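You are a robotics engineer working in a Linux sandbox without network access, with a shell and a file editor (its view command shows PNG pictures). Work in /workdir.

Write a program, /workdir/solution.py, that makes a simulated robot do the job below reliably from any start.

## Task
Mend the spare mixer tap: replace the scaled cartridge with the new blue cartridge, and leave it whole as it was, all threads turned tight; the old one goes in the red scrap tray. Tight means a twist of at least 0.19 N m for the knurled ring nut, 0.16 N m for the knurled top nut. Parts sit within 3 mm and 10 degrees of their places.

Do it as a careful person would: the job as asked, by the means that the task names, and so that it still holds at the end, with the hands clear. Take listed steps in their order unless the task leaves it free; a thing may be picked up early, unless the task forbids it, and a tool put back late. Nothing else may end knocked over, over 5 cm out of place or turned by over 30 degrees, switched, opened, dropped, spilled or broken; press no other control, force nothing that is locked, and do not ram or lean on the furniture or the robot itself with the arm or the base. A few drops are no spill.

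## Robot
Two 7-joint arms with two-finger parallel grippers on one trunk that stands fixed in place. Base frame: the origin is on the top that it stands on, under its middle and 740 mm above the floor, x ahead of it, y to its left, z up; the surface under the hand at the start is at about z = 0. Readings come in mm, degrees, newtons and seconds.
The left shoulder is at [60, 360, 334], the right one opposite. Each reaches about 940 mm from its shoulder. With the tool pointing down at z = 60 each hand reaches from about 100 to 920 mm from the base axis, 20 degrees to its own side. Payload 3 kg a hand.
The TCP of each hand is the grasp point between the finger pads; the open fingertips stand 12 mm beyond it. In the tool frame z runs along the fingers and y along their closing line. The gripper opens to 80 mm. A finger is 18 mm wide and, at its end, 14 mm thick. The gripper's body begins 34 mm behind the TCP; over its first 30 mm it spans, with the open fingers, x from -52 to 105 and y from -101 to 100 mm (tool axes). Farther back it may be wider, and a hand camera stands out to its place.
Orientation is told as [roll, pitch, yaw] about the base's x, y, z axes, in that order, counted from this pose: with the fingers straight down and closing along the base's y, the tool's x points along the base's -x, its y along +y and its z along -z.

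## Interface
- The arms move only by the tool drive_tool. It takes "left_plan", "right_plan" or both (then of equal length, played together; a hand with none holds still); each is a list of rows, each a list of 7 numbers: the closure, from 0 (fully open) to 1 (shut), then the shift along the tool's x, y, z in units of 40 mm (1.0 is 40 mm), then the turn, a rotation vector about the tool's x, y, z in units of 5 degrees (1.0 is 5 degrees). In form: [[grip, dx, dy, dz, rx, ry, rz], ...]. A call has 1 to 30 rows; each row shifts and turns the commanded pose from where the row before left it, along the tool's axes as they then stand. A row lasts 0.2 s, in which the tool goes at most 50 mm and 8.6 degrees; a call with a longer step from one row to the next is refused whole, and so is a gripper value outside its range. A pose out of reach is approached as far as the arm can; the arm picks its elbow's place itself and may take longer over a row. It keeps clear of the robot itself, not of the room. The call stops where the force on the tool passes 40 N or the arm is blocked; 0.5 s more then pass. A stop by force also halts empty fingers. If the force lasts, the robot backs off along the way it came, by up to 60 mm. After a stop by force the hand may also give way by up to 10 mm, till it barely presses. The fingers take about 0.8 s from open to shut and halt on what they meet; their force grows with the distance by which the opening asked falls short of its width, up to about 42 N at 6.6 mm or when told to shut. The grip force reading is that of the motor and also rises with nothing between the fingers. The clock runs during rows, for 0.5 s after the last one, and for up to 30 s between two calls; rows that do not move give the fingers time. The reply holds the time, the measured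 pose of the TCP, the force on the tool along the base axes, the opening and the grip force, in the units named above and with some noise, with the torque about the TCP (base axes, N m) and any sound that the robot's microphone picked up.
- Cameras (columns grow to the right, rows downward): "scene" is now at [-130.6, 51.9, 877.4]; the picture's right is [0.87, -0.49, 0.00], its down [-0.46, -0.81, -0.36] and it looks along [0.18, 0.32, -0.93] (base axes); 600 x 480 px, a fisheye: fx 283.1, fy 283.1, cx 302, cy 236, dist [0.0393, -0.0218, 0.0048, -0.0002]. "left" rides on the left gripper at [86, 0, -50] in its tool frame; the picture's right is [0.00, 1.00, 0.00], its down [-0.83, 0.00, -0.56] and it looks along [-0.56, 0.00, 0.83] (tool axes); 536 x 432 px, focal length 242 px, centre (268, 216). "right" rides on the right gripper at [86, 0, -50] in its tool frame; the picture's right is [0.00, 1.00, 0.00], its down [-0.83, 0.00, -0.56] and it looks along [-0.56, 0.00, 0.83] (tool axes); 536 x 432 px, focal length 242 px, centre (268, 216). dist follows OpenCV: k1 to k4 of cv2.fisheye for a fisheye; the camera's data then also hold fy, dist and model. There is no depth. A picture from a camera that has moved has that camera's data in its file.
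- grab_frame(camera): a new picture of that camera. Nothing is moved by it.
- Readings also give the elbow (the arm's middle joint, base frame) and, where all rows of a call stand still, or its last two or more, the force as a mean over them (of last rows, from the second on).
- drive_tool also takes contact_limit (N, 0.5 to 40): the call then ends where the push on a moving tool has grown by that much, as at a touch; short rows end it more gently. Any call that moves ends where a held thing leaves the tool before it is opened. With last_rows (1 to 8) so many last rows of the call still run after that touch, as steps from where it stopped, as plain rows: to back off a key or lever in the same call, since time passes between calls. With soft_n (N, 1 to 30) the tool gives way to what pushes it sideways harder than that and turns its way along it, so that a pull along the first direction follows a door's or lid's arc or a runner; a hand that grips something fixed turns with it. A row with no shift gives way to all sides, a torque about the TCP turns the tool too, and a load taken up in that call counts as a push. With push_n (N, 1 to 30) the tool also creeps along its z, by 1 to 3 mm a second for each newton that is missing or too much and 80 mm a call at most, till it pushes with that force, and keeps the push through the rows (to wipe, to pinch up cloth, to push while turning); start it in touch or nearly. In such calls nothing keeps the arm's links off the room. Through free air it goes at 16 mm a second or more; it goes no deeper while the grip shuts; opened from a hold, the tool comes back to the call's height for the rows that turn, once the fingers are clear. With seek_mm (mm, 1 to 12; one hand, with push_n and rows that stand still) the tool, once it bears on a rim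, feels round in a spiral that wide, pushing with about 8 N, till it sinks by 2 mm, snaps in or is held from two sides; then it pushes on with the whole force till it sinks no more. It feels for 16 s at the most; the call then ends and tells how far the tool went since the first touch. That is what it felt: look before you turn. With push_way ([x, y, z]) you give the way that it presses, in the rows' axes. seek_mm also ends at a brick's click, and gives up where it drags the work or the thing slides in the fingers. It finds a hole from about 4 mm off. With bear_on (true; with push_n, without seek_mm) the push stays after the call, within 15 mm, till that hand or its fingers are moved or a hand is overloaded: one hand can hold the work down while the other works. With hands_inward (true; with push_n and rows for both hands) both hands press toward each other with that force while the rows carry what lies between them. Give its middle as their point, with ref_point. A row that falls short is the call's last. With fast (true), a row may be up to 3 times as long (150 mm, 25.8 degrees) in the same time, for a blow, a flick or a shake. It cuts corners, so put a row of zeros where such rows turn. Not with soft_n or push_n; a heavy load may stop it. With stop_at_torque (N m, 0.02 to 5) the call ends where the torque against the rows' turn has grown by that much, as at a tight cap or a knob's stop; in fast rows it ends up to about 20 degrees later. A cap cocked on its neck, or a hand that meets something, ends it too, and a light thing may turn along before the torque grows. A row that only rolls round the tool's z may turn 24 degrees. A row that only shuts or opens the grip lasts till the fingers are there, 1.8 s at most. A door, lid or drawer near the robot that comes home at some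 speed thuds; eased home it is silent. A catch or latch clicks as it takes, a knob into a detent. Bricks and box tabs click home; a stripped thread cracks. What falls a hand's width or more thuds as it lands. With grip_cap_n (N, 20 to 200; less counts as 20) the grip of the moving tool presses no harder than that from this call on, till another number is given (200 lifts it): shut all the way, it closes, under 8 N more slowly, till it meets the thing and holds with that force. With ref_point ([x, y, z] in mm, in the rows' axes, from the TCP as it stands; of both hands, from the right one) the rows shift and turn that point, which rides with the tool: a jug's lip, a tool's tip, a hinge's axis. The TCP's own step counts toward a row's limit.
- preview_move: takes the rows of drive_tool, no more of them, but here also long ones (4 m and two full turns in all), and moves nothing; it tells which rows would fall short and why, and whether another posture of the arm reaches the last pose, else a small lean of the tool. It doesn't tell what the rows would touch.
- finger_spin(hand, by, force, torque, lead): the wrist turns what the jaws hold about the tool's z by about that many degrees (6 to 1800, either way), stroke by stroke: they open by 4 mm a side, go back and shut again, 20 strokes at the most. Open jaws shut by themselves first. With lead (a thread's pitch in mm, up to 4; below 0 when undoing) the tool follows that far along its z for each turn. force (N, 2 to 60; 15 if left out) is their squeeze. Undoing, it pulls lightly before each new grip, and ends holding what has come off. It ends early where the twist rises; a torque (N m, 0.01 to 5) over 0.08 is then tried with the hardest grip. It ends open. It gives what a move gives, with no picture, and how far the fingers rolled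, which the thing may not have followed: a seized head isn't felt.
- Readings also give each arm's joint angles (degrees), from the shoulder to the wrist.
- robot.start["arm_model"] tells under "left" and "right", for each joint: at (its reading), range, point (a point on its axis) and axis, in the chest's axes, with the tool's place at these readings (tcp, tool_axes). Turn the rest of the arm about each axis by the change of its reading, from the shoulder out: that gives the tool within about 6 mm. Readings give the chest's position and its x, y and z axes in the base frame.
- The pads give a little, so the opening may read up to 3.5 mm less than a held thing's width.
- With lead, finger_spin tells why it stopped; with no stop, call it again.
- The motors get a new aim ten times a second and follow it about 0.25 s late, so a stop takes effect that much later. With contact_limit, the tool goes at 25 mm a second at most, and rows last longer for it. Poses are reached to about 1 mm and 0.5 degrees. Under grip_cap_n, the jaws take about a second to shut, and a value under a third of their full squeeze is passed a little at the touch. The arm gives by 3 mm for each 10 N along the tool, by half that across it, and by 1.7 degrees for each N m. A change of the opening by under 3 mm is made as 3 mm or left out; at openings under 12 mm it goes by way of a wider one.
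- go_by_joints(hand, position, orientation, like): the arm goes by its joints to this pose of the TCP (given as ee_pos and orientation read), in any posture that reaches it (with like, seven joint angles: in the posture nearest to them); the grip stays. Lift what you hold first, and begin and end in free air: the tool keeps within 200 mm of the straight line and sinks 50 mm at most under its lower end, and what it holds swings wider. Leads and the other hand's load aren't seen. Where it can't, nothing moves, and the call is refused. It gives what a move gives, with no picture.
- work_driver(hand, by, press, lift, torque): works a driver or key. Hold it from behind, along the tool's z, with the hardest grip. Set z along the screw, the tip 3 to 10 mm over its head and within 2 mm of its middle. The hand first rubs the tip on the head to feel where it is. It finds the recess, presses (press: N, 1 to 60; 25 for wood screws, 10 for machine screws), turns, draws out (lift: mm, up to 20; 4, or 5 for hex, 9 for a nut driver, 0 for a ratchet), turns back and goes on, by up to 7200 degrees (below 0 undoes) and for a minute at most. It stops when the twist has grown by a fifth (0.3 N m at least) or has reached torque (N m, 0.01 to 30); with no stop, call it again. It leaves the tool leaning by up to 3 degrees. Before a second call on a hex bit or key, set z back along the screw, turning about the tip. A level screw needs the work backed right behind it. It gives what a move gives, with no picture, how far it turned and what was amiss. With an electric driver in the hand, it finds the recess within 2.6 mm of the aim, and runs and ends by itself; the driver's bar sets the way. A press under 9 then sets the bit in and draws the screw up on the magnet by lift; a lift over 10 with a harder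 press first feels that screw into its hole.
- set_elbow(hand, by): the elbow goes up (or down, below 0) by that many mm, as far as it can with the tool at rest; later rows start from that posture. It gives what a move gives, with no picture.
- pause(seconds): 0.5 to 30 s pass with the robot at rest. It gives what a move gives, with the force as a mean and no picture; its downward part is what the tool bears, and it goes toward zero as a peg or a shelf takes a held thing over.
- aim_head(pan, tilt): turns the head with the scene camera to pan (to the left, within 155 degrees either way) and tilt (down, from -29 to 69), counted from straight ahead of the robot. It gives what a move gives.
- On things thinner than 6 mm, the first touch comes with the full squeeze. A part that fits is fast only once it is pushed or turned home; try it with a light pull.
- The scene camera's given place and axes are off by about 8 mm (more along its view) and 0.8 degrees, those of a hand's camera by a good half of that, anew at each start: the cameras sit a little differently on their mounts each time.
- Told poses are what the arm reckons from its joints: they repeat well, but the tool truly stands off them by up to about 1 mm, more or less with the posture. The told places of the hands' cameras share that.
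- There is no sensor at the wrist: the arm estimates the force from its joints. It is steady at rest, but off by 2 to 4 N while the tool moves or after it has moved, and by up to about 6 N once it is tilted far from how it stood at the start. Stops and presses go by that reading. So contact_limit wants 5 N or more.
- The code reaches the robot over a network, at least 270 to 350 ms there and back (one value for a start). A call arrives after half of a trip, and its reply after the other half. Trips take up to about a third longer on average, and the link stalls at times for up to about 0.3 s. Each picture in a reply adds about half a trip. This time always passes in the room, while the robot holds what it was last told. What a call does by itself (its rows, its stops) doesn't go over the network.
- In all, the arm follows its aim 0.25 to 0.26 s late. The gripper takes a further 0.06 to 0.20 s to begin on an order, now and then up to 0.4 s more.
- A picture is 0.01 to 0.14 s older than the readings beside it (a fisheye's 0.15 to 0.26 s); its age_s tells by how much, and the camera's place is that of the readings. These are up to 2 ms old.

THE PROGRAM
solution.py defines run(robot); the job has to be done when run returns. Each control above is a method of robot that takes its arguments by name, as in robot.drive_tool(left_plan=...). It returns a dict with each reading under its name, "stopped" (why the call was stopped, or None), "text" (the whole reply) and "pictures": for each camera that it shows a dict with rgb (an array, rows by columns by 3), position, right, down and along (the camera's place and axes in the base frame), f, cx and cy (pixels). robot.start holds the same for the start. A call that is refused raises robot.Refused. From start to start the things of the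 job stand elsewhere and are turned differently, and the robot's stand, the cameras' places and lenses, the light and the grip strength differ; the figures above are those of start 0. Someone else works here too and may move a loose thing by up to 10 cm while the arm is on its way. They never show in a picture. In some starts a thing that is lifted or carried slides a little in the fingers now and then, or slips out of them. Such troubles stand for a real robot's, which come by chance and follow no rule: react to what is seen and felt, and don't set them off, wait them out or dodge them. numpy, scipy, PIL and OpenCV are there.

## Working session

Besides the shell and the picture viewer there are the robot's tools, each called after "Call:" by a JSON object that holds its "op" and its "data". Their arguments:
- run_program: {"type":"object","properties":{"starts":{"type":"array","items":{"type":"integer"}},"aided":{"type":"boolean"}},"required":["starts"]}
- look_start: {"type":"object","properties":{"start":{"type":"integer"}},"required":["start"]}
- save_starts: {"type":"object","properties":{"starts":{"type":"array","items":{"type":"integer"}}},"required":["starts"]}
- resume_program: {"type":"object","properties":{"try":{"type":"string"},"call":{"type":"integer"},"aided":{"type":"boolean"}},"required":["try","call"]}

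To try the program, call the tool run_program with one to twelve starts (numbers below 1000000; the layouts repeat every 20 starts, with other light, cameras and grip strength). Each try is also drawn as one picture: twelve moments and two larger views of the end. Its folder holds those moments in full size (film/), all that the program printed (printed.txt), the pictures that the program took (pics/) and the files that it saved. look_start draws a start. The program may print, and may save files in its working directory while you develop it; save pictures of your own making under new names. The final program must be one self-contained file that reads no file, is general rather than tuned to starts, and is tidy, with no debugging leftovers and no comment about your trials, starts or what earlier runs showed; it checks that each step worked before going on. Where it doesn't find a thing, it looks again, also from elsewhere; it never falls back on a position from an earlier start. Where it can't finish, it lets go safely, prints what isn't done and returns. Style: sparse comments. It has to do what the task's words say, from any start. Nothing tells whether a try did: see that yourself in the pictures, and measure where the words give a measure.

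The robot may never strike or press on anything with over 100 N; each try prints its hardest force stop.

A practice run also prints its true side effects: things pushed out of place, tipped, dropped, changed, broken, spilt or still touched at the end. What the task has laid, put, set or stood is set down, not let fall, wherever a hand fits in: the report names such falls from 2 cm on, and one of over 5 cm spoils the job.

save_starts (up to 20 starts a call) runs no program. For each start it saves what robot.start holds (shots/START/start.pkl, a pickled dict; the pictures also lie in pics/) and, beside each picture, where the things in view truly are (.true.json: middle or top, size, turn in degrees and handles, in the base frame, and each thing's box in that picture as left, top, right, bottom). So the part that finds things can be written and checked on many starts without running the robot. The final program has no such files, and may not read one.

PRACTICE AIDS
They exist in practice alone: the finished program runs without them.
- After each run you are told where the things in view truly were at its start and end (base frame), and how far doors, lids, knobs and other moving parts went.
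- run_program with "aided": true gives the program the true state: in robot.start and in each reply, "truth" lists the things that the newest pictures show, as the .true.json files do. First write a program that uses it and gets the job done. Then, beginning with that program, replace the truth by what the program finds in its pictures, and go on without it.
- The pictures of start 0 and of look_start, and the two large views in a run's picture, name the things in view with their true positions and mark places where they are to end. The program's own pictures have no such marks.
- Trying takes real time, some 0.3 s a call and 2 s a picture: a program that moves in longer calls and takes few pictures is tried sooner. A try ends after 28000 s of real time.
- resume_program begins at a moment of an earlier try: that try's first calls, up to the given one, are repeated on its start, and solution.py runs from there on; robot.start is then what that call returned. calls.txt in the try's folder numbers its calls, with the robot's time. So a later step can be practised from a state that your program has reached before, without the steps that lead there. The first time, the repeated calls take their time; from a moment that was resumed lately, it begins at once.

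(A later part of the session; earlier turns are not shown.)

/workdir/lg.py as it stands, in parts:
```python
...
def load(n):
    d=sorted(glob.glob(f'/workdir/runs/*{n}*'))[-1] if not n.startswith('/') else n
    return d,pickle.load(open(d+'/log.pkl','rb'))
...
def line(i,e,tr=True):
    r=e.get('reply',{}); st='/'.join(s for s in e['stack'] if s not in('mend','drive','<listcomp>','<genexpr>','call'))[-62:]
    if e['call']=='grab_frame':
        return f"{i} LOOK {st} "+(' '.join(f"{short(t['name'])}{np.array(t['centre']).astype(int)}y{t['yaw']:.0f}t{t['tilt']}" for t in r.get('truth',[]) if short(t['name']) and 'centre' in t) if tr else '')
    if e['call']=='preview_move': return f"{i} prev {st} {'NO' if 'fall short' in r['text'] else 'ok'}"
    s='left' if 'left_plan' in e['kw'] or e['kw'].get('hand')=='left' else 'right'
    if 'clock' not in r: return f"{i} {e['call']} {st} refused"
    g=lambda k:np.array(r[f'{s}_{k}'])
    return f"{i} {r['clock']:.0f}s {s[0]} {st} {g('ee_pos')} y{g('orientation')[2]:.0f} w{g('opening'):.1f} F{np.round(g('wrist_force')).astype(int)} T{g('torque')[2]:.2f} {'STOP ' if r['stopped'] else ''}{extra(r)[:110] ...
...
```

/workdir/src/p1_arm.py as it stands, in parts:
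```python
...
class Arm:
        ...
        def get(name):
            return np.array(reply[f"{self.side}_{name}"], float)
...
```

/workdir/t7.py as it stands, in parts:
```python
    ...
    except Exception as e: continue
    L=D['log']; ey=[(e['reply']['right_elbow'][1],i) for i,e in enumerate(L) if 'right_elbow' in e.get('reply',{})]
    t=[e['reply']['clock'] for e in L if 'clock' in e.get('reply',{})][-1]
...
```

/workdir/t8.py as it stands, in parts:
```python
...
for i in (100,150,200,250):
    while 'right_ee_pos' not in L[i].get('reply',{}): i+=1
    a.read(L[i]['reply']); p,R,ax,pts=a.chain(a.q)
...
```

Call:
{"op": "run_program", "data": {"starts": [90,96,108,100,101,104,105,106], "aided": true}}

```text
start 90: the program ran to its end; ended at 934 s after 564 calls; force stops 0; side effects: none; picture: runs/035_start90/film.png
truly, at the start (base frame, mm): blue cartridge middle [199.0, 222.0, 36.0], turned -51.0 degrees; loose chrome lever middle [232.0, 135.0, 125.0], turned -90.0 degrees; chrome dome middle [232.0, 95.0, 103.0], turned -90.0 degrees; knurled top nut middle [232.0, 95.0, 141.0], turned -90.0 degrees; mend scrap top [232.0, 335.0, 4.0], turned -90.0 degrees; vent tube middle [412.0, -43.0, 51.0], turned 90.0 degrees; tap leaflet middle [580.0, 278.0, 133.0], turned -89.0 degrees; vent tube middle [412.0, -105.0, 51.0], turned 90.0 degrees; pan support middle [297.0, 650.0, 22.0], turned -70.0 degrees; vent tube middle [412.0, -167.0, 51.0], turned 90.0 degrees; vent stand middle [412.0, -105.0, 23.0], turned -90.0 degrees; green baby bottle middle [307.0, -50.0, 55.0], turned -70.0 degrees; yellow baby bottle middle [307.0, -133.0, 55.0], turned -50.0 degrees; red scrap tray middle [232.0, 335.0, 13.0], turned -90.0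 degrees
truly, at the end (base frame, mm): loose chrome lever middle [232.0, 134.0, 125.0], turned -91.0 degrees; chrome dome middle [232.0, 95.0, 103.0], turned -90.0 degrees; knurled top nut middle [232.0, 95.0, 141.0], turned 131.0 degrees; scaled cartridge middle [230.0, 330.0, 40.0], turned -22.0 degrees; mend scrap top [232.0, 335.0, 4.0], turned -90.0 degrees; red scrap tray middle [232.0, 335.0, 13.0], turned -90.0 degrees; tap leaflet middle [580.0, 278.0, 133.0], turned -89.0 degrees; pan support middle [297.0, 650.0, 22.0], turned -70.0 degrees; coffee pot ring middle [122.0, 660.0, 6.0], turned 90.0 degrees
The tap is mended.

start 96: the program ran to its end; ended at 748 s after 439 calls; force stops 0; side effects: none; picture: runs/035_start96/film.png
truly, at the start (base frame, mm): blue cartridge middle [380.0, -20.0, 36.0], turned -36.0 degrees; loose chrome lever middle [282.0, 85.0, 125.0], turned -90.0 degrees; chrome dome middle [282.0, 45.0, 103.0], turned -90.0 degrees; knurled top nut middle [282.0, 45.0, 141.0], turned -90.0 degrees; mend scrap top [151.0, 208.0, 4.0], turned 8.0 degrees; vent tube middle [462.0, -93.0, 51.0], turned 90.0 degrees; vent tube middle [462.0, -155.0, 51.0], turned 90.0 degrees; vent tube middle [462.0, -217.0, 51.0], turned 90.0 degrees; tap leaflet middle [534.0, 196.0, 133.0], turned -90.0 degrees; vent stand middle [462.0, -155.0, 23.0], turned -90.0 degrees; green baby bottle middle [357.0, -100.0, 55.0], turned -70.0 degrees; pan support middle [347.0, 600.0, 22.0], turned -70.0 degrees; yellow baby bottle middle [357.0, -183.0, 55.0], turned -50.0 degrees; baby bottle leaflet middle [631.0, -405.0, 133.0], turned -90.0 degrees
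truly, at the end (base frame, mm): blue cartridge middle [281.0, 45.0, 107.0], turned -90.0 degrees; loose chrome lever middle [281.0, 233.0, 8.0], turned 45.0 degrees; knurled ring nut middle [282.0, 45.0, 100.0], turned -117.0 degrees; chrome dome middle [169.0, 62.0, 14.0], turned -170.0 degrees; knurled top nut middle [280.0, 331.0, 8.0], turned -89.0 degrees; scaled cartridge middle [152.0, 206.0, 40.0], turned -51.0 degrees; mend scrap top [151.0, 208.0, 4.0], turned 8.0 degrees; yellow hood middle [247.0, -93.0, 23.0], turned 90.0 degrees; red scrap tray middle [151.0, 208.0, 13.0], turned 8.0 degrees; green baby bottle middle [357.0, -100.0, 55.0], turned -70.0 degrees; pink collar middle [247.0, -171.0, 10.0], turned 90.0 degrees; yellow baby bottle middle [357.0, -183.0, 55.0], turned -50.0 degrees; vent tube middle [462.0, -93.0, 51.0], turned 90.0 degrees; teat middle [247.0, -249.0, 19.0], turned 90.0 degrees; vent tube middle [462.0, -155.0, 51.0], turned 90.0 degrees; tap leaflet middle [534.0, 196.0, 133.0], turned -90.0 degrees
Stopped: the arm did not get where it was sent. Not done: fitting the dome; fitting the lever; fitting the top nut; setting the lever straight; checking the tray

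start 108: the program ran to its end; ended at 856 s after 576 calls; force stops 0; side effects: none; picture: runs/035_start108/film.png
truly, at the start (base frame, mm): blue cartridge middle [103.0, 178.0, 36.0], turned -69.0 degrees; loose chrome lever middle [232.0, 85.0, 125.0], turned -90.0 degrees; chrome dome middle [232.0, 45.0, 103.0], turned -90.0 degrees; knurled top nut middle [232.0, 45.0, 141.0], turned -90.0 degrees; mend scrap top [232.0, 285.0, 4.0], turned -90.0 degrees; tap leaflet middle [472.0, 177.0, 133.0], turned -103.0 degrees; vent tube middle [412.0, -93.0, 51.0], turned 90.0 degrees; vent tube middle [412.0, -155.0, 51.0], turned 90.0 degrees; pan support middle [297.0, 600.0, 22.0], turned -70.0 degrees; vent stand middle [412.0, -155.0, 23.0], turned -90.0 degrees; red scrap tray middle [232.0, 285.0, 13.0], turned -90.0 degrees; vent tube middle [412.0, -217.0, 51.0], turned 90.0 degrees; green baby bottle middle [307.0, -100.0, 55.0], turned -70.0 degrees
truly, at the end (base frame, mm): loose chrome lever middle [233.0, 85.0, 123.0], turned -90.0 degrees; chrome dome middle [232.0, 45.0, 103.0], turned -90.0 degrees; knurled top nut middle [21.0, 151.0, 8.0], turned 41.0 degrees; scaled cartridge middle [231.0, 286.0, 40.0], turned -22.0 degrees; mend scrap top [232.0, 285.0, 4.0], turned -90.0 degrees; vent tube middle [412.0, -217.0, 51.0], turned 90.0 degrees; vent tube middle [412.0, -155.0, 51.0], turned 90.0 degrees; vent tube middle [412.0, -93.0, 51.0], turned 90.0 degrees; baby bottle leaflet middle [581.0, -405.0, 133.0], turned -90.0 degrees; vent stand middle [412.0, -155.0, 23.0], turned -90.0 degrees; yellow baby bottle middle [307.0, -183.0, 55.0], turned -50.0 degrees; green baby bottle middle [307.0, -100.0,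 55.0], turned -70.0 degrees
Stopped: the arm did not get where it was sent. Not done: fitting the top nut; setting the lever straight; checking the tray

start 100: the program ran to its end; ended at 851 s after 508 calls; force stops 0; side effects: none; picture: runs/035_start100/film.png
truly, at the start (base frame, mm): blue cartridge middle [309.0, 180.0, 36.0], turned 177.0 degrees; loose chrome lever middle [232.0, 35.0, 125.0], turned -90.0 degrees; chrome dome middle [232.0, -5.0, 103.0], turned -90.0 degrees; knurled top nut middle [232.0, -5.0, 141.0], turned -90.0 degrees; mend scrap top [88.0, 142.0, 4.0], turned 17.0 degrees; vent tube middle [412.0, -143.0, 51.0], turned 90.0 degrees; tap leaflet middle [520.0, 120.0, 133.0], turned -94.0 degrees; vent tube middle [412.0, -205.0, 51.0], turned 90.0 degrees; pan support middle [297.0, 550.0, 22.0], turned -70.0 degrees; vent tube middle [412.0, -267.0, 51.0], turned 90.0 degrees; green baby bottle middle [307.0, -150.0, 55.0], turned -70.0 degrees; vent stand middle [412.0, -205.0, 23.0], turned -90.0 degrees
truly, at the end (base frame, mm): loose chrome lever middle [233.0, 34.0, 125.0], turned -92.0 degrees; chrome dome middle [232.0, -5.0, 103.0], turned -90.0 degrees; knurled top nut middle [232.0, -5.0, 141.0], turned 129.0 degrees; scaled cartridge middle [89.0, 140.0, 40.0], turned -50.0 degrees; mend scrap top [88.0, 142.0, 4.0], turned 17.0 degrees; red scrap tray middle [88.0, 142.0, 13.0], turned 17.0 degrees; yellow hood middle [197.0, -143.0, 23.0], turned 90.0 degrees; tap leaflet middle [520.0, 120.0, 133.0], turned -94.0 degrees
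The tap is mended.

start 101: the program ran to its end; ended at 886 s after 518 calls; force stops 0; side effects: none; picture: runs/035_start101/film.png
truly, at the start (base frame, mm): blue cartridge middle [155.0, 164.0, 36.0], turned 70.0 degrees; loose chrome lever middle [282.0, 85.0, 125.0], turned -90.0 degrees; chrome dome middle [282.0, 45.0, 103.0], turned -90.0 degrees; knurled top nut middle [282.0, 45.0, 141.0], turned -90.0 degrees; mend scrap top [282.0, 285.0, 4.0], turned -90.0 degrees; vent tube middle [462.0, -93.0, 51.0], turned 90.0 degrees; vent tube middle [462.0, -155.0, 51.0], turned 90.0 degrees; vent tube middle [462.0, -217.0, 51.0], turned 90.0 degrees; pan support middle [347.0, 600.0, 22.0], turned -70.0 degrees; green baby bottle middle [357.0, -100.0, 55.0], turned -70.0 degrees; vent stand middle [462.0, -155.0, 23.0], turned -90.0 degrees; yellow baby bottle middle [357.0, -183.0, 55.0], turned -50.0 degrees; tap leaflet middle [529.0, 230.0, 133.0], turned -97.0 degrees
truly, at the end (base frame, mm): loose chrome lever middle [282.0, 84.0, 125.0], turned -89.0 degrees; chrome dome middle [282.0, 45.0, 103.0], turned -90.0 degrees; knurled top nut middle [282.0, 45.0, 141.0], turned 127.0 degrees; scaled cartridge middle [281.0, 282.0, 40.0], turned -83.0 degrees; mend scrap top [282.0, 285.0, 4.0], turned -90.0 degrees; tap leaflet middle [529.0, 230.0, 133.0], turned -97.0 degrees; red scrap tray middle [282.0, 285.0, 13.0], turned -90.0 degrees; pan support middle [347.0, 600.0, 22.0], turned -70.0 degrees; vent tube middle [462.0, -93.0, 51.0], turned 90.0 degrees; green baby bottle middle [357.0, -100.0, 55.0], turned -70.0 degrees; yellow hood middle [247.0, -93.0, 23.0], turned 90.0 degrees; coffee pot ring middle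 [172.0, 610.0, 6.0], turned 90.0 degrees
The tap is mended.

start 104: the program ran to its end; ended at 832 s after 495 calls; force stops 0; side effects: none; picture: runs/035_start104/film.png
truly, at the start (base frame, mm): blue cartridge middle [370.0, 186.0, 36.0], turned 107.0 degrees; loose chrome lever middle [282.0, 135.0, 125.0], turned -90.0 degrees; chrome dome middle [282.0, 95.0, 103.0], turned -90.0 degrees; knurled top nut middle [282.0, 95.0, 141.0], turned -90.0 degrees; mend scrap top [198.0, 279.0, 4.0], turned 81.0 degrees; vent tube middle [462.0, -43.0, 51.0], turned 90.0 degrees; tap leaflet middle [616.0, 197.0, 133.0], turned -88.0 degrees; vent tube middle [462.0, -105.0, 51.0], turned 90.0 degrees; green baby bottle middle [357.0, -50.0, 55.0], turned -70.0 degrees; vent tube middle [462.0, -167.0, 51.0], turned 90.0 degrees; pan support middle [347.0, 650.0, 22.0], turned -70.0 degrees; vent stand middle [462.0, -105.0, 23.0], turned -90.0 degrees; yellow baby bottle middle [357.0, -133.0, 55.0], turned -50.0 degrees; yellow hood middle [247.0, -43.0, 23.0], turned 90.0 degrees
truly, at the end (base frame, mm): loose chrome lever middle [282.0, 134.0, 125.0], turned -91.0 degrees; chrome dome middle [282.0, 95.0, 103.0], turned -90.0 degrees; knurled top nut middle [282.0, 95.0, 141.0], turned 128.0 degrees; scaled cartridge middle [216.0, 276.0, 40.0], turned -32.0 degrees; mend scrap top [198.0, 279.0, 4.0], turned 81.0 degrees; red scrap tray middle [198.0, 279.0, 13.0], turned 81.0 degrees; tap leaflet middle [616.0, 197.0, 133.0], turned -88.0 degrees; pan support middle [347.0, 650.0, 22.0], turned -70.0 degrees; coffee pot ring middle [172.0, 660.0, 6.0], turned 90.0 degrees; yellow hood middle [247.0, -43.0, 23.0], turned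 90.0 degrees; green baby bottle middle [357.0, -50.0, 55.0], turned -70.0 degrees; vent tube middle [462.0, -43.0, 51.0], turned 90.0 degrees
The tap is mended.

start 105: the program ran to its end; ended at 834 s after 499 calls; force stops 0; side effects: none; picture: runs/035_start105/film.png
truly, at the start (base frame, mm): blue cartridge middle [366.0, 163.0, 36.0], turned 161.0 degrees; loose chrome lever middle [282.0, 85.0, 125.0], turned -90.0 degrees; chrome dome middle [282.0, 45.0, 103.0], turned -90.0 degrees; knurled top nut middle [282.0, 45.0, 141.0], turned -90.0 degrees; mend scrap top [217.0, 238.0, 4.0], turned -173.0 degrees; vent tube middle [462.0, -93.0, 51.0], turned 90.0 degrees; vent tube middle [462.0, -155.0, 51.0], turned 90.0 degrees; vent tube middle [462.0, -217.0, 51.0], turned 90.0 degrees; vent stand middle [462.0, -155.0, 23.0], turned -90.0 degrees; green baby bottle middle [357.0, -100.0, 55.0], turned -70.0 degrees; yellow baby bottle middle [357.0, -183.0, 55.0], turned -50.0 degrees; tap leaflet middle [612.0, 176.0, 133.0], turned -86.0 degrees; yellow hood middle [247.0, -93.0, 23.0], turned 90.0 degrees; baby bottle leaflet middle [631.0, -405.0, 133.0], turned -90.0 degrees; pink collar middle [247.0, -171.0, 10.0], turned 90.0 degrees
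truly, at the end (base frame, mm): loose chrome lever middle [283.0, 84.0, 125.0], turned -91.0 degrees; chrome dome middle [282.0, 45.0, 103.0], turned -90.0 degrees; knurled top nut middle [282.0, 45.0, 141.0], turned 126.0 degrees; scaled cartridge middle [215.0, 239.0, 40.0], turned -52.0 degrees; mend scrap top [217.0, 238.0, 4.0], turned -173.0 degrees; red scrap tray middle [217.0, 238.0, 13.0], turned -173.0 degrees; tap leaflet middle [612.0, 176.0, 133.0], turned -86.0 degrees; pan support middle [347.0, 600.0, 22.0], turned -70.0 degrees; coffee pot ring middle [172.0, 610.0, 6.0], turned 90.0 degrees; yellow hood middle [247.0, -93.0, 23.0], turned 90.0 degrees; green baby bottle middle [357.0, -100.0, 55.0], turned -70.0 degrees; vent tube middle [462.0, -93.0, 51.0], turned 90.0 degrees
The tap is mended.

start 106: the program ran to its end; ended at 1025 s after 596 calls; force stops 0; side effects: none; picture: runs/035_start106/film.png
truly, at the start (base frame, mm): blue cartridge middle [180.0, 105.0, 36.0], turned -80.0 degrees; loose chrome lever middle [282.0, 85.0, 125.0], turned -90.0 degrees; chrome dome middle [282.0, 45.0, 103.0], turned -90.0 degrees; knurled top nut middle [282.0, 45.0, 141.0], turned -90.0 degrees; mend scrap top [282.0, 285.0, 4.0], turned -90.0 degrees; vent tube middle [462.0, -93.0, 51.0], turned 90.0 degrees; tap leaflet middle [613.0, 240.0, 133.0], turned -93.0 degrees; vent tube middle [462.0, -155.0, 51.0], turned 90.0 degrees; vent tube middle [462.0, -217.0, 51.0], turned 90.0 degrees; green baby bottle middle [357.0, -100.0, 55.0], turned -70.0 degrees; vent stand middle [462.0, -155.0, 23.0], turned -90.0 degrees
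truly, at the end (base frame, mm): loose chrome lever middle [281.0, 84.0, 125.0], turned -89.0 degrees; chrome dome middle [282.0, 45.0, 103.0], turned -90.0 degrees; knurled top nut middle [282.0, 45.0, 141.0], turned 126.0 degrees; scaled cartridge middle [279.0, 287.0, 40.0], turned -82.0 degrees; mend scrap top [282.0, 285.0, 4.0], turned -90.0 degrees; red scrap tray middle [282.0, 285.0, 13.0], turned -90.0 degrees; tap leaflet middle [613.0, 240.0, 133.0], turned -93.0 degrees; pan support middle [347.0, 600.0, 22.0], turned -70.0 degrees; vent tube middle [462.0, -93.0, 51.0], turned 90.0 degrees; green baby bottle middle [357.0, -100.0, 55.0], turned -70.0 degrees; yellow hood middle [247.0, -93.0, 23.0], turned 90.0 degrees; coffee pot ring middle [172.0, 610.0, 6.0], turned 90.0 degrees
The tap is mended.
```

```bash
cd /workdir; python nts.py 035_start 230
```

```text
== 035_start100
  229 tray v1 shift6 err[-1.9 2.5] 0.44 0.24
  T 3 3 3 3
== 035_start101
  199 carry ring nut r at[ 89.6 150.5 75.3] lean0 w46.2 inhand[-0.3 0.7 6.3] tilt0 
  264 lower new cartridge h27.6 d[-0.1 -0.7] F[-1.6 1.8 2.5] 
  265 seek new cartridge h-0.4 d[-0.4 -1.9] F[0.1 2.4 3.2] went: [-0.3, -1.2, 0.1] | : it sank and bears again, or is held from two sides; the commanded pose is now the measured one
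  T 3 3 3 2
== 035_start104
  T 3 3 3 3
== 035_start105
  T 3 3 3 3
== 035_start106
  122 carry top nut r at[161.2 159.9 73.7] lean-0 w22.8 inhand[-1.6 0.1 7.7] tilt0 
  259 dropped new cartridge r at[203.5 95.3 150.4] lean15 w0.0 inhand[-52.1 8.1 104.5] tilt0 stopped in row 3 (right hand): the held thing left the tool; the commanded pose is now the measured one
  271 spy new cartridge v1 1.22p0e[ 0. -1.] moved25 tilt0
  349 spy ring nut v2 1.43p0e[ 0.3 -0.2] 0.80p0e[-82.2 -45.8] 0.40p0e[-141.1 -87.8] moved68 tilt0
  520 carry top nut r at[281.8 44.1 168.4] lean-0 w22.8 inhand[1.2 0.3 9.4] tilt0 
  521 lower top nut h2.7 d[ 0.3 -0.3] F[1. 1.7 1.1] 
  522 seek top nut h2.5 d[ 0.3 -0.4] F[1. 2.4 1.2] went: [0.0, -0.1, -0.2] | : it sank and bears again, or is held from two sides; the commanded pose is now the measured one
  524 lower top nut h2.6 d[ 0.3 -0.3] F[0.2 0.2 1.4] 
  T 3 3 3 3
== 035_start108
  222 carry ring nut r at[341.2 350.4 75.1] lean-0 w45.1 inhand[-1.1 -1.1 8.1] tilt0 
  309 hold ring nut r at[340.4 351. 14.7] lean0 w45.1 inhand[-1.8 -0.5 6.7] tilt0 
  453 go False 
  460 go False 
  466 go False 
  471 go False 
  566 go True 
  568 go True 
  570 go True 
  572 go True 
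  T 3 3
== /035_start90
  244 draw_out new cartridge [62. 9.5] [20 15 10 5] [330. 80. 49.]
  252 spy new cartridge v1 moved1 tilt0
  252 choice new cartridge [20 15 10 5] None
  267 draw_out new cartridge [62. 9.5] [20 15 10 5] [330. 80. 49.]
  275 spy new cartridge v1 moved1 tilt0
  290 choice new cartridge [20 15 10 5] None
  344 hold ring nut r at[140.7 160.4 14.2] lean-0 w45.1 inhand[1.8 0.6 6.2] tilt0 
  T 3 3 3 2
== /035_start96
  242 draw_out new cartridge [62. 9.5] [20 15 10 5] [190. 100. 49.]
  257 go False 
  268 choice new cartridge [20 15 10 5] None
  391 spy dome v2 1.36p0e[ 0.3 -0.1] 0.31p0e[-74.1 63.6] 0.28p0e[ 45.9 -104.5] moved75 tilt0
  418 go True 
  420 go True 
  422 go True 
  424 go True 
  T 3 3
```

```bash
cd /workdir && python lg.py 035_start96 -34 0 | cut -c1-250; echo;  python lg.py 035_start108 -40 0 | cut -c1-250
```

```text
405 703s r install:dome/take:dome/pick:dome/go/follow [195.7 119.  132.3] y135 w66.1 F[-3  0  2] T0.04 
406 705s r install:dome/take:dome/pick:dome/go/follow [195.2 119.2  81.8] y135 w66.1 F[-3  0  2] T0.25 
407 706s r install:dome/take:dome/pick:dome/look [195.3 119.   82.1] y135 w66.1 F[-3  0  2] T0.22 
408 LOOK install:dome/take:dome/pick:dome/look new[281  45 107]y-90t0 lev[281 233   8]y45t0 ring[282  45 100]y-117t0 dome[195 120  14]y169t0 nut[280 331   8]y-89t0 old[152 206  40]y-51t0 tray[151 208  13]y8t0
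409 710s r install:dome/take:dome/pick:dome/seize:dome/feel/move [195.5 119.   25.3] y135 w66.1 F[-2  0  3] T0.15 
410 711s r install:dome/take:dome/pick:dome/seize:dome/settle [195.6 119.   22.4] y135 w66.1 F[-2  0  3] T0.23 
411 713s r install:dome/take:dome/pick:dome/seize:dome/settle [195.6 119.1  22.3] y135 w66.1 F[-3  1  2] T0.16 
412 715s r install:dome/take:dome/pick:dome/seize:dome/shut:dome [195.7 119.1  22.2] y135 w50.9 F[-3  1  2] T0.16 
413 LOOK nstall:dome/take:dome/pick:dome/seize:dome/hold:dome/note:dome new[281  45 107]y-90t0 lev[281 233   8]y45t0 dome[195 120  14]y169t0 nut[280 331   8]y-89t0 tray[151 208  13]y8t0
414 718s r install:dome/take:dome/pick:dome/seize:dome/feel/move [195.5 119.6  46.8] y135 w50.9 F[-2  0  2] T-0.01 
415 prev install:dome/fit_on:dome/reaches/course/can ok
416 720s r install:dome/fit_on:dome/go/straighten/move [195.7 119.  155.3] y135 w50.9 F[-4  1  2] T0.08 
417 721s r install:dome/fit_on:dome/go/straighten/take_posture [195.7 119.  155. ] y135 w50.9 F[-2  0  2] T0.19 
418 prev install:dome/fit_on:dome/go/make_room/can ok
419 723s r install:dome/fit_on:dome/go/make_room/follow [268.   85.  185.3] y136 w50.5 F[-2  1  3] T0.02 
420 prev install:dome/fit_on:dome/go/make_room/can ok
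421 725s r install:dome/fit_on:dome/go/make_room/follow [340.   50.3 215.1] y136 w50.5 F[-3  0  3] T0.04 
422 prev install:dome/fit_on:dome/go/make_room/can ok
423 726s r install:dome/fit_on:dome/go/make_room/follow [411.6  15.7 245. ] y136 w50.5 F[-2  0  2] T-0.01 
424 prev install:dome/fit_on:dome/go/make_room/can ok
425 728s r install:dome/fit_on:dome/go/make_room/follow [483.2 -20.1 275.2] y136 w50.5 F[-2  0  2] T0.01 
426 prev ithdraw/lay_aside:dome/parking:dome/free_place:dome/course/can ok
427 prev withdraw/lay_aside:dome/go/course/can ok
428 733s r withdraw/lay_aside:dome/go/follow [169.7  60.7 115.7] y165 w50.5 F[-1  0  2] T0.06 
429 734s r withdraw/lay_aside:dome/go/follow [170.   61.5  82.4] y165 w50.5 F[-1  0  3] T0.07 
430 LOOK ithdraw/lay_aside:dome/set_down:dome/touch_down:dome/note:dome new[281  45 107]y-90t0 lev[281 233   8]y45t0 ring[282  45 100]y-117t0 dome[169  61  73]y-169t0 nut[280 331   8]y-89t0 old[152 206  40]y-51t0 tray[151 208  13]y8t0
431 738s r ithdraw/lay_aside:dome/set_down:dome/touch_down:dome/feel/move [170.2  61.2  32. ] y165 w50.5 F[0 0 2] T0.15 
432 741s r ithdraw/lay_aside:dome/set_down:dome/touch_down:dome/feel/move [170.3  61.4  23. ] y165 w50.5 F[-2 -1  3] T0.15 STOP stopped in row 9 (right hand): the force on the tool changed by as much as was asked; the commanded pose now l
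433 742s r withdraw/lay_aside:dome/set_down:dome/open [170.3  61.3  23. ] y165 w64.2 F[-2 -1  2] T0.13 
434 743s r withdraw/lay_aside:dome/set_down:dome/move [170.   59.8  81.9] y165 w64.2 F[-1  2  2] T-0.17 
435 744s r withdraw/lay_aside:dome/set_down:dome/look [170.   60.   81.7] y165 w64.2 F[-1  2  2] T-0.16 
436 LOOK withdraw/lay_aside:dome/set_down:dome/look new[281  45 107]y-90t0 lev[281 233   8]y45t0 ring[282  45 100]y-117t0 dome[169  62  14]y-170t0 nut[280 331   8]y-89t0 old[152 206  40]y-51t0 tray[151 208  13]y8t0
437 746s r withdraw/open [170.   60.   81.7] y165 w76.4 F[-2  2  2] T-0.14 
438 748s r withdraw/move [169.4  59.5 220.5] y165 w76.4 F[-2  0  2] T-0.09 

536 prev l:top nut/take:top nut/choose_grasp:top nut/reaches/course/can NO
537 prev l:top nut/take:top nut/choose_grasp:top nut/reaches/course/can NO
538 prev l:top nut/take:top nut/choose_grasp:top nut/reaches/course/can NO
539 prev l:top nut/take:top nut/choose_grasp:top nut/reaches/course/can NO
540 prev l:top nut/take:top nut/choose_grasp:top nut/reaches/course/can NO
541 prev l:top nut/take:top nut/choose_grasp:top nut/reaches/course/can NO
542 prev l:top nut/take:top nut/choose_grasp:top nut/reaches/course/can NO
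543 prev l:top nut/take:top nut/choose_grasp:top nut/reaches/course/can NO
544 prev l:top nut/take:top nut/choose_grasp:top nut/reaches/course/can NO
545 prev l:top nut/take:top nut/choose_grasp:top nut/reaches/course/can NO
546 prev l:top nut/take:top nut/choose_grasp:top nut/reaches/course/can NO
547 prev l:top nut/take:top nut/choose_grasp:top nut/reaches/course/can NO
548 prev l:top nut/take:top nut/choose_grasp:top nut/reaches/course/can NO
549 prev l:top nut/take:top nut/choose_grasp:top nut/reaches/course/can NO
550 prev l:top nut/take:top nut/choose_grasp:top nut/reaches/course/can NO
551 prev l:top nut/take:top nut/choose_grasp:top nut/reaches/course/can NO
552 prev l:top nut/take:top nut/choose_grasp:top nut/reaches/course/can NO
553 834s r all:top nut/take:top nut/choose_grasp:top nut/use/swing/follow [463.4  42.6 381.3] y46 w79.9 F[0 1 0] T-0.06 
554 838s r all:top nut/take:top nut/choose_grasp:top nut/use/take_posture [ 501.7 -199.2  399.9] y20 w79.9 F[ 0  0 -1] T-0.09 
555 840s l all:top nut/take:top nut/choose_grasp:top nut/use/take_posture [-240.1  785.7  380.1] y125 w79.9 F[1 1 0] T0.04 
556 prev l:top nut/take:top nut/choose_grasp:top nut/reaches/course/can NO
557 prev l:top nut/take:top nut/choose_grasp:top nut/reaches/course/can NO
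558 prev l:top nut/take:top nut/choose_grasp:top nut/reaches/course/can NO
559 prev l:top nut/take:top nut/choose_grasp:top nut/reaches/course/can NO
560 prev l:top nut/take:top nut/choose_grasp:top nut/reaches/course/can NO
561 prev l:top nut/take:top nut/choose_grasp:top nut/reaches/course/can NO
562 prev l:top nut/take:top nut/choose_grasp:top nut/reaches/course/can NO
563 prev l:top nut/take:top nut/choose_grasp:top nut/reaches/course/can NO
564 prev l:top nut/take:top nut/choose_grasp:top nut/reaches/course/can ok
565 845s l install:top nut/take:top nut/pick:top nut/open [-237.7  785.8  379.9] y125 w39.2 F[ 1 -1 -2] T-0.01 
566 prev install:top nut/take:top nut/pick:top nut/go/make_room/can ok
567 847s l install:top nut/take:top nut/pick:top nut/go/make_room/follow [-167.2  749.2  409.9] y125 w39.2 F[ 1  2 -1] T0.26 
568 prev install:top nut/take:top nut/pick:top nut/go/make_room/can ok
569 849s l install:top nut/take:top nut/pick:top nut/go/make_room/follow [-96.4 711.9 440.2] y125 w39.2 F[0 1 0] T0.33 
570 prev install:top nut/take:top nut/pick:top nut/go/make_room/can ok
571 851s l install:top nut/take:top nut/pick:top nut/go/make_room/follow [-26.4 676.2 470.3] y125 w39.2 F[1 0 0] T0.20 
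572 prev install:top nut/take:top nut/pick:top nut/go/make_room/can ok
573 853s l install:top nut/take:top nut/pick:top nut/go/make_room/follow [ 44.5 639.5 500.5] y125 w39.2 F[1 1 1] T0.21 
574 855s l withdraw/open [ 44.6 639.4 500.6] y125 w51.1 F[1 0 1] T0.20 
575 856s l withdraw/move [ 45.8 638.8 500.6] y125 w51.1 F[1 1 0] T0.11 
```

```bash
cd /workdir && cat runs/035_start108/notes.txt | cut -c1-150 | grep -v "^.* spy\|standing\|down\|torque"; python lg.py 035_start108 446 500 | cut -c1-220; python - <<'E'
from lg import *
d,D=load('035_start108')
L=D['log']
for i in list(range(500,553,4))+[556,563]:
    e=L[i]
    if e['call']=='preview_move': print(i,len(list(e['kw'].values())[0]),e['reply']['text'][:330].replace('\n',' | '))
for i in (126,127,128,129,130,131,132,133,134,135,136,496,497,498,499):
    r=L[i].get('reply',{})
    if 'right_joint angles' in r: print(i,r['right_ee_pos'],r['right_orientation'],r['right_joint angles'],r['right_elbow'])
E
```

```text
44 wood 0.39
57 red 0.72 0.45
57 blue 0.68
97 axis [ 0.03  0.34 -0.01]
123 hold top nut r at[231.2  44.6 168.4] lean-0 w22.6 inhand[0.8 0.5 6.4] tilt0 
130 carry top nut r at[ 20.8 150.7  74.5] lean-0 w22.6 inhand[ 0.3 -0.   6.5] tilt0 
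149 hold lever r at[231.3  45.3 132. ] lean0 w37.4 inhand[ 0.3 -0.7  9. ] tilt4 
159 carry lever r at[100.  120.1  74.2] lean-0 w37.4 inhand[-0.1  0.   8.2] tilt4 
165 bar 270 err -0 0.82
174 hold dome r at[231.5  45.4 110.5] lean-0 w50.3 inhand[-0.6 -0.2  7.5] tilt0 
182 carry dome r at[320.3 220.4  82.4] lean-0 w50.3 inhand[-0.7 -0.4  8.4] tilt0 
214 hold ring nut r at[231.3  45.2 129.8] lean0 w45.1 inhand[0.1 0.7 7.8] tilt0 
222 carry ring nut r at[341.2 350.4  75.1] lean-0 w45.1 inhand[-1.1 -1.1  8.1] tilt0 
238 hold old cartridge r at[230.7  45.5 120.8] lean0 w24.8 inhand[ 0.  -0.9 13.8] tilt0 
248 tray v1 shift1 err[-2.2  1.5] 0.52 0.43
249 carry old cartridge r at[230.8 287.6 132.9] lean1 w24.8 inhand[ 0.6 -0.4 13.9] tilt0 
270 lug 202 err 1 0.00
271 choice new cartridge [20 15 10  5] (np.float64(479.5), 0)
283 hold new cartridge r at[103.3 178.9  49.1] lean-0 w24.4 inhand[ 1.  -0.8 13.1] tilt0 
289 carry new cartridge r at[231.3  45.5 162.4] lean-0 w24.4 inhand[ 0.6 -0.1 13.4] tilt0 
290 lower new cartridge h0.4 d[0.3 0. ] F[-0.1  1.   1.8] 
298 choice ring nut [20 15 10  5] (np.int64(345), 1.5530052155583578e-18)
309 hold ring nut r at[340.4 351.   14.7] lean0 w45.1 inhand[-1.8 -0.5  6.7] tilt0 
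317 carry ring nut r at[231.1  45.6 169.3] lean0 w45.1 inhand[-2.   0.3  7.3] tilt0 
318 lower ring nut h0.2 d[-0.8  0.3] F[-0.2  0.4  0.6] 
357 choice dome [20 15 10  5] (np.int64(0), 0.1)
374 hold dome r at[320.1 220.5  21.6] lean0 w50.3 inhand[-0.9 -0.5  7.6] tilt0 
383 carry dome r at[231.3  45.1 176.6] lean0 w50.3 inhand[-0.7  0.2  7.6] tilt1 
385 lower dome h-0.2 d[0.3 0.2] F[-0.8  0.8  1.1] 
392 press dome h15.9 d[-0.   0.3] F[-0.6  0.3  1.1] heard: snap | stopped in row 10 (right hand): the force on the tool changed by as much as was aske
394 choice lever [20 15 10  5] (np.int64(270), 0.0)
401 bar 270 err -0 0.74
406 hold lever r at[ 99.7 120.2  14.2] lean0 w37.4 inhand[-0.2  0.3  6.2] tilt0 
413 carry lever r at[231.4  45.9 169.3] lean-0 w37.4 inhand[-0.1 -0.6  6.3] tilt0 
414 lower lever h-0.2 d[0.2 0.2] F[ 0.2  1.4 -1.6] 
453 go False 
460 go False 
466 go False 
471 go False 
565 choice top nut [20 15 10  5] (np.float64(285.9999648568162), 15)
566 go True 
568 go True 
570 go True 
572 go True 
446 prev op nut/take:top nut/search:top nut/views_of/reaches/course/can ok
447 prev all:top nut/take:top nut/search:top nut/views_of/go/course/can NO
448 prev all:top nut/take:top nut/search:top nut/views_of/go/course/can NO
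449 prev all:top nut/take:top nut/search:top nut/views_of/go/course/can NO
450 prev all:top nut/take:top nut/search:top nut/views_of/go/course/can ok
451 734s r install:top nut/take:top nut/search:top nut/views_of/go/follow [ 40.1 112.8 301. ] y-136 w79.9 F[ 2  0 -3] T-0.07 
452 736s r install:top nut/take:top nut/search:top nut/views_of/go/follow [ 22.4  87.  299.9] y-94 w79.9 F[0 2 1] T-0.15 
453 743s r top nut/take:top nut/search:top nut/views_of/go/retrace/follow [ 41.6 114.6 299.8] y44 w79.9 F[2 1 0] T0.08 
454 745s r top nut/take:top nut/search:top nut/views_of/go/retrace/follow [ 88.2 167.3 300.4] y16 w79.9 F[ 0  1 -3] T-0.09 
455 prev all:top nut/take:top nut/search:top nut/views_of/go/course/can NO
456 prev all:top nut/take:top nut/search:top nut/views_of/go/course/can NO
457 prev all:top nut/take:top nut/search:top nut/views_of/go/course/can ok
458 753s r install:top nut/take:top nut/search:top nut/views_of/go/follow [ 41.1 114.9 301. ] y-136 w79.9 F[0 3 0] T-0.21 
459 755s r install:top nut/take:top nut/search:top nut/views_of/go/follow [ 21.6  87.2 300.5] y-94 w79.9 F[ 0  0 -2] T-0.07 
460 762s r top nut/take:top nut/search:top nut/views_of/go/retrace/follow [ 41.5 114.6 299.6] y44 w79.9 F[0 1 1] T0.09 
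461 764s r top nut/take:top nut/search:top nut/views_of/go/retrace/follow [ 88.1 167.5 300.3] y16 w79.9 F[-1  1 -1] T0.06 
462 prev all:top nut/take:top nut/search:top nut/views_of/go/course/can NO
463 prev all:top nut/take:top nut/search:top nut/views_of/go/course/can ok
464 772s r install:top nut/take:top nut/search:top nut/views_of/go/follow [ 41.1 114.7 300.2] y-136 w79.9 F[-1  1  0] T-0.12 
465 774s r install:top nut/take:top nut/search:top nut/views_of/go/follow [ 21.6  86.4 300.7] y-94 w79.9 F[ 0  1 -2] T-0.09 
466 781s r top nut/take:top nut/search:top nut/views_of/go/retrace/follow [ 41.5 115.  300.5] y44 w79.9 F[2 2 1] T0.14 
467 783s r top nut/take:top nut/search:top nut/views_of/go/retrace/follow [ 87.5 167.2 300.4] y16 w79.9 F[ 0  1 -1] T0.05 
468 prev all:top nut/take:top nut/search:top nut/views_of/go/course/can ok
469 790s r install:top nut/take:top nut/search:top nut/views_of/go/follow [ 41.1 114.4 301.1] y-136 w79.9 F[ 0  1 -1] T-0.25 
470 792s r install:top nut/take:top nut/search:top nut/views_of/go/follow [ 21.5  87.3 300.6] y-95 w79.9 F[ 0  2 -1] T-0.14 
471 799s r top nut/take:top nut/search:top nut/views_of/go/retrace/follow [ 41.  114.6 300.3] y44 w79.9 F[0 0 1] T0.13 
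472 802s r top nut/take:top nut/search:top nut/views_of/go/retrace/follow [ 87.8 167.2 300.3] y16 w79.9 F[0 1 0] T-0.05 
473 prev op nut/take:top nut/search:top nut/views_of/reaches/course/can NO
474 prev op nut/take:top nut/search:top nut/views_of/reaches/course/can NO
475 prev op nut/take:top nut/search:top nut/views_of/reaches/course/can NO
476 prev op nut/take:top nut/search:top nut/views_of/reaches/course/can NO
477 prev l:top nut/take:top nut/choose_grasp:top nut/reaches/course/can NO
478 prev l:top nut/take:top nut/choose_grasp:top nut/reaches/course/can NO
479 prev l:top nut/take:top nut/choose_grasp:top nut/reaches/course/can NO
480 prev l:top nut/take:top nut/choose_grasp:top nut/reaches/course/can NO
481 prev l:top nut/take:top nut/choose_grasp:top nut/reaches/course/can NO
482 prev l:top nut/take:top nut/choose_grasp:top nut/reaches/course/can NO
483 prev l:top nut/take:top nut/choose_grasp:top nut/reaches/course/can NO
484 prev l:top nut/take:top nut/choose_grasp:top nut/reaches/course/can NO
485 prev l:top nut/take:top nut/choose_grasp:top nut/reaches/course/can NO
486 prev l:top nut/take:top nut/choose_grasp:top nut/reaches/course/can NO
487 prev l:top nut/take:top nut/choose_grasp:top nut/reaches/course/can NO
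488 prev l:top nut/take:top nut/choose_grasp:top nut/reaches/course/can NO
489 prev l:top nut/take:top nut/choose_grasp:top nut/reaches/course/can NO
490 prev l:top nut/take:top nut/choose_grasp:top nut/reaches/course/can NO
491 prev l:top nut/take:top nut/choose_grasp:top nut/reaches/course/can NO
492 prev l:top nut/take:top nut/choose_grasp:top nut/reaches/course/can NO
493 prev l:top nut/take:top nut/choose_grasp:top nut/reaches/course/can NO
494 prev l:top nut/take:top nut/choose_grasp:top nut/reaches/course/can NO
495 prev l:top nut/take:top nut/choose_grasp:top nut/reaches/course/can NO
496 prev l:top nut/take:top nut/choose_grasp:top nut/reaches/course/can NO
497 prev l:top nut/take:top nut/choose_grasp:top nut/reaches/course/can NO
498 prev l:top nut/take:top nut/choose_grasp:top nut/reaches/course/can NO
499 prev l:top nut/take:top nut/choose_grasp:top nut/reaches/course/can NO
500 9 right hand would fall short: row 2, 3, 4, 5, 6, 7, 8, 9 (row 2: the arm would meet the other arm; short by 32.0 mm and 3.0 degrees; another posture of the arm reaches the last pose)
504 19 right hand would fall short: row 2, 3, 4, 5, 6, 7, 8, 9, 10, 11, 12, 13, 14, 15, 16, 17, 18, 19 (row 2: the arm would meet the other arm; short by 32.0 mm and 3.0 degrees; another posture of the arm reaches the last pose)
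508 8 right hand would fall short: row 2, 3, 4, 5, 6, 7, 8 (row 2: the arm would meet the other arm; short by 32.0 mm and 3.0 degrees; another posture of the arm reaches the last pose)
512 16 right hand would fall short: row 2, 3, 4, 5, 6, 7, 8, 9, 10, 11, 12, 13, 14, 15, 16 (row 2: the arm would meet the other arm; short by 34.0 mm and 12.0 degrees; another posture of the arm reaches the last pose)
516 17 right hand would fall short: row 2, 3, 4, 5, 6, 7, 8, 9, 10, 11, 12, 13, 14, 15, 16, 17 (row 2: the arm would meet the other arm; short by 32.0 mm and 3.0 degrees; another posture of the arm reaches the last pose)
520 8 right hand would fall short: row 2, 3, 4, 5, 6, 7, 8 (row 2: the arm would meet the other arm; short by 32.0 mm and 3.0 degrees; another posture of the arm reaches the last pose)
524 16 right hand would fall short: row 2, 3, 4, 5, 6, 7, 8, 9, 10, 11, 12, 13, 14, 15, 16 (row 2: the arm would meet the other arm; short by 34.0 mm and 12.0 degrees; another posture of the arm reaches the last pose)
528 16 right hand would fall short: row 2, 3, 4, 5, 6, 7, 8, 9, 10, 11, 12, 13, 14, 15, 16 (row 2: the arm would meet the other arm; short by 32.0 mm and 3.0 degrees; no clear posture reaches the last pose from here; it does with the tool turned by [6.0, -13.0, 4.0] degrees about the base axes)
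532 16 right hand would fall short: row 2, 3, 4, 5, 6, 7, 8, 9, 10, 11, 12, 13, 14, 15, 16 (row 2: the arm would meet the other arm; short by 34.0 mm and 12.0 degrees; no clear posture reaches the last pose from here; it does with the tool turned by [-11.0, -9.0, -4.0] degrees about the base axes)
536 18 right hand would fall short: row 2, 3, 4, 5, 6, 7, 8, 9, 10, 11, 12, 13, 14, 15, 16, 17, 18 (row 2: the arm would meet the other arm; short by 32.0 mm and 3.0 degrees; another posture of the arm reaches the last pose)
540 18 right hand would fall short: row 2, 3, 4, 5, 6, 7, 8, 9, 10, 11, 12, 13, 14, 15, 16, 17, 18 (row 2: the arm would meet the other arm; short by 32.0 mm and 3.0 degrees; another posture of the arm reaches the last pose)
544 19 right hand would fall short: row 2, 3, 4, 5, 6, 7, 8, 9, 10, 11, 12, 13, 14, 15, 16, 17, 18, 19 (row 2: the arm would meet the other arm; short by 32.0 mm and 3.0 degrees; another posture of the arm reaches the last pose)
548 14 right hand would fall short: row 2, 3, 4, 5, 12, 13, 14 (row 2: the arm would meet the other arm; short by 32.0 mm and 3.0 degrees; another posture of the arm reaches the last pose)
552 15 right hand would fall short: row 2, 3, 4, 5, 13, 14, 15 (row 2: the arm would meet the other arm; short by 32.0 mm and 3.0 degrees; another posture of the arm reaches the last pose)
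556 16 left hand would fall short: row 16 (row 16: joint 2, 4 at its end (1 is at the shoulder); short by 121.0 mm and 0.0 degrees; another posture of the arm reaches the last pose)
563 27 left hand would fall short: row 27 (row 27: the arm would meet the robot's body; short by 167.0 mm and 0.0 degrees; another posture of the arm reaches the last pose)
127 [21.1, 150.6, 122.0] [-0.4, 0.2, -135.2] [26.6, 36.5, 65.8, 131.7, -51.4, 43.8, -95.6] [219.0, -196.0, 568.0]
128 [20.8, 150.7, 74.5] [-0.3, 0.1, -135.2] [32.0, 42.3, 58.6, 129.9, -59.4, 41.6, -90.9] [230.0, -171.0, 538.8]
130 [20.2, 151.0, 25.1] [-0.3, 0.1, -135.3] [35.4, 49.9, 53.5, 126.9, -68.7, 41.0, -85.8] [245.1, -148.0, 500.1]
131 [20.8, 151.0, 14.6] [-0.3, 0.1, -135.2] [36.5, 51.0, 52.0, 126.2, -69.9, 40.5, -85.2] [244.9, -142.7, 493.9]
132 [20.8, 151.0, 14.6] [-0.3, 0.1, -135.2] [36.5, 51.0, 52.0, 126.2, -69.9, 40.5, -85.2] [244.9, -142.7, 493.9]
133 [20.3, 149.9, 73.6] [0.0, 0.1, -135.3] [30.5, 44.5, 60.4, 129.6, -61.8, 43.8, -89.4] [239.9, -171.1, 531.1]
134 [19.9, 150.1, 73.5] [0.0, 0.1, -135.3] [30.5, 44.5, 60.4, 129.6, -61.7, 43.9, -89.5] [239.9, -171.1, 531.1]
```

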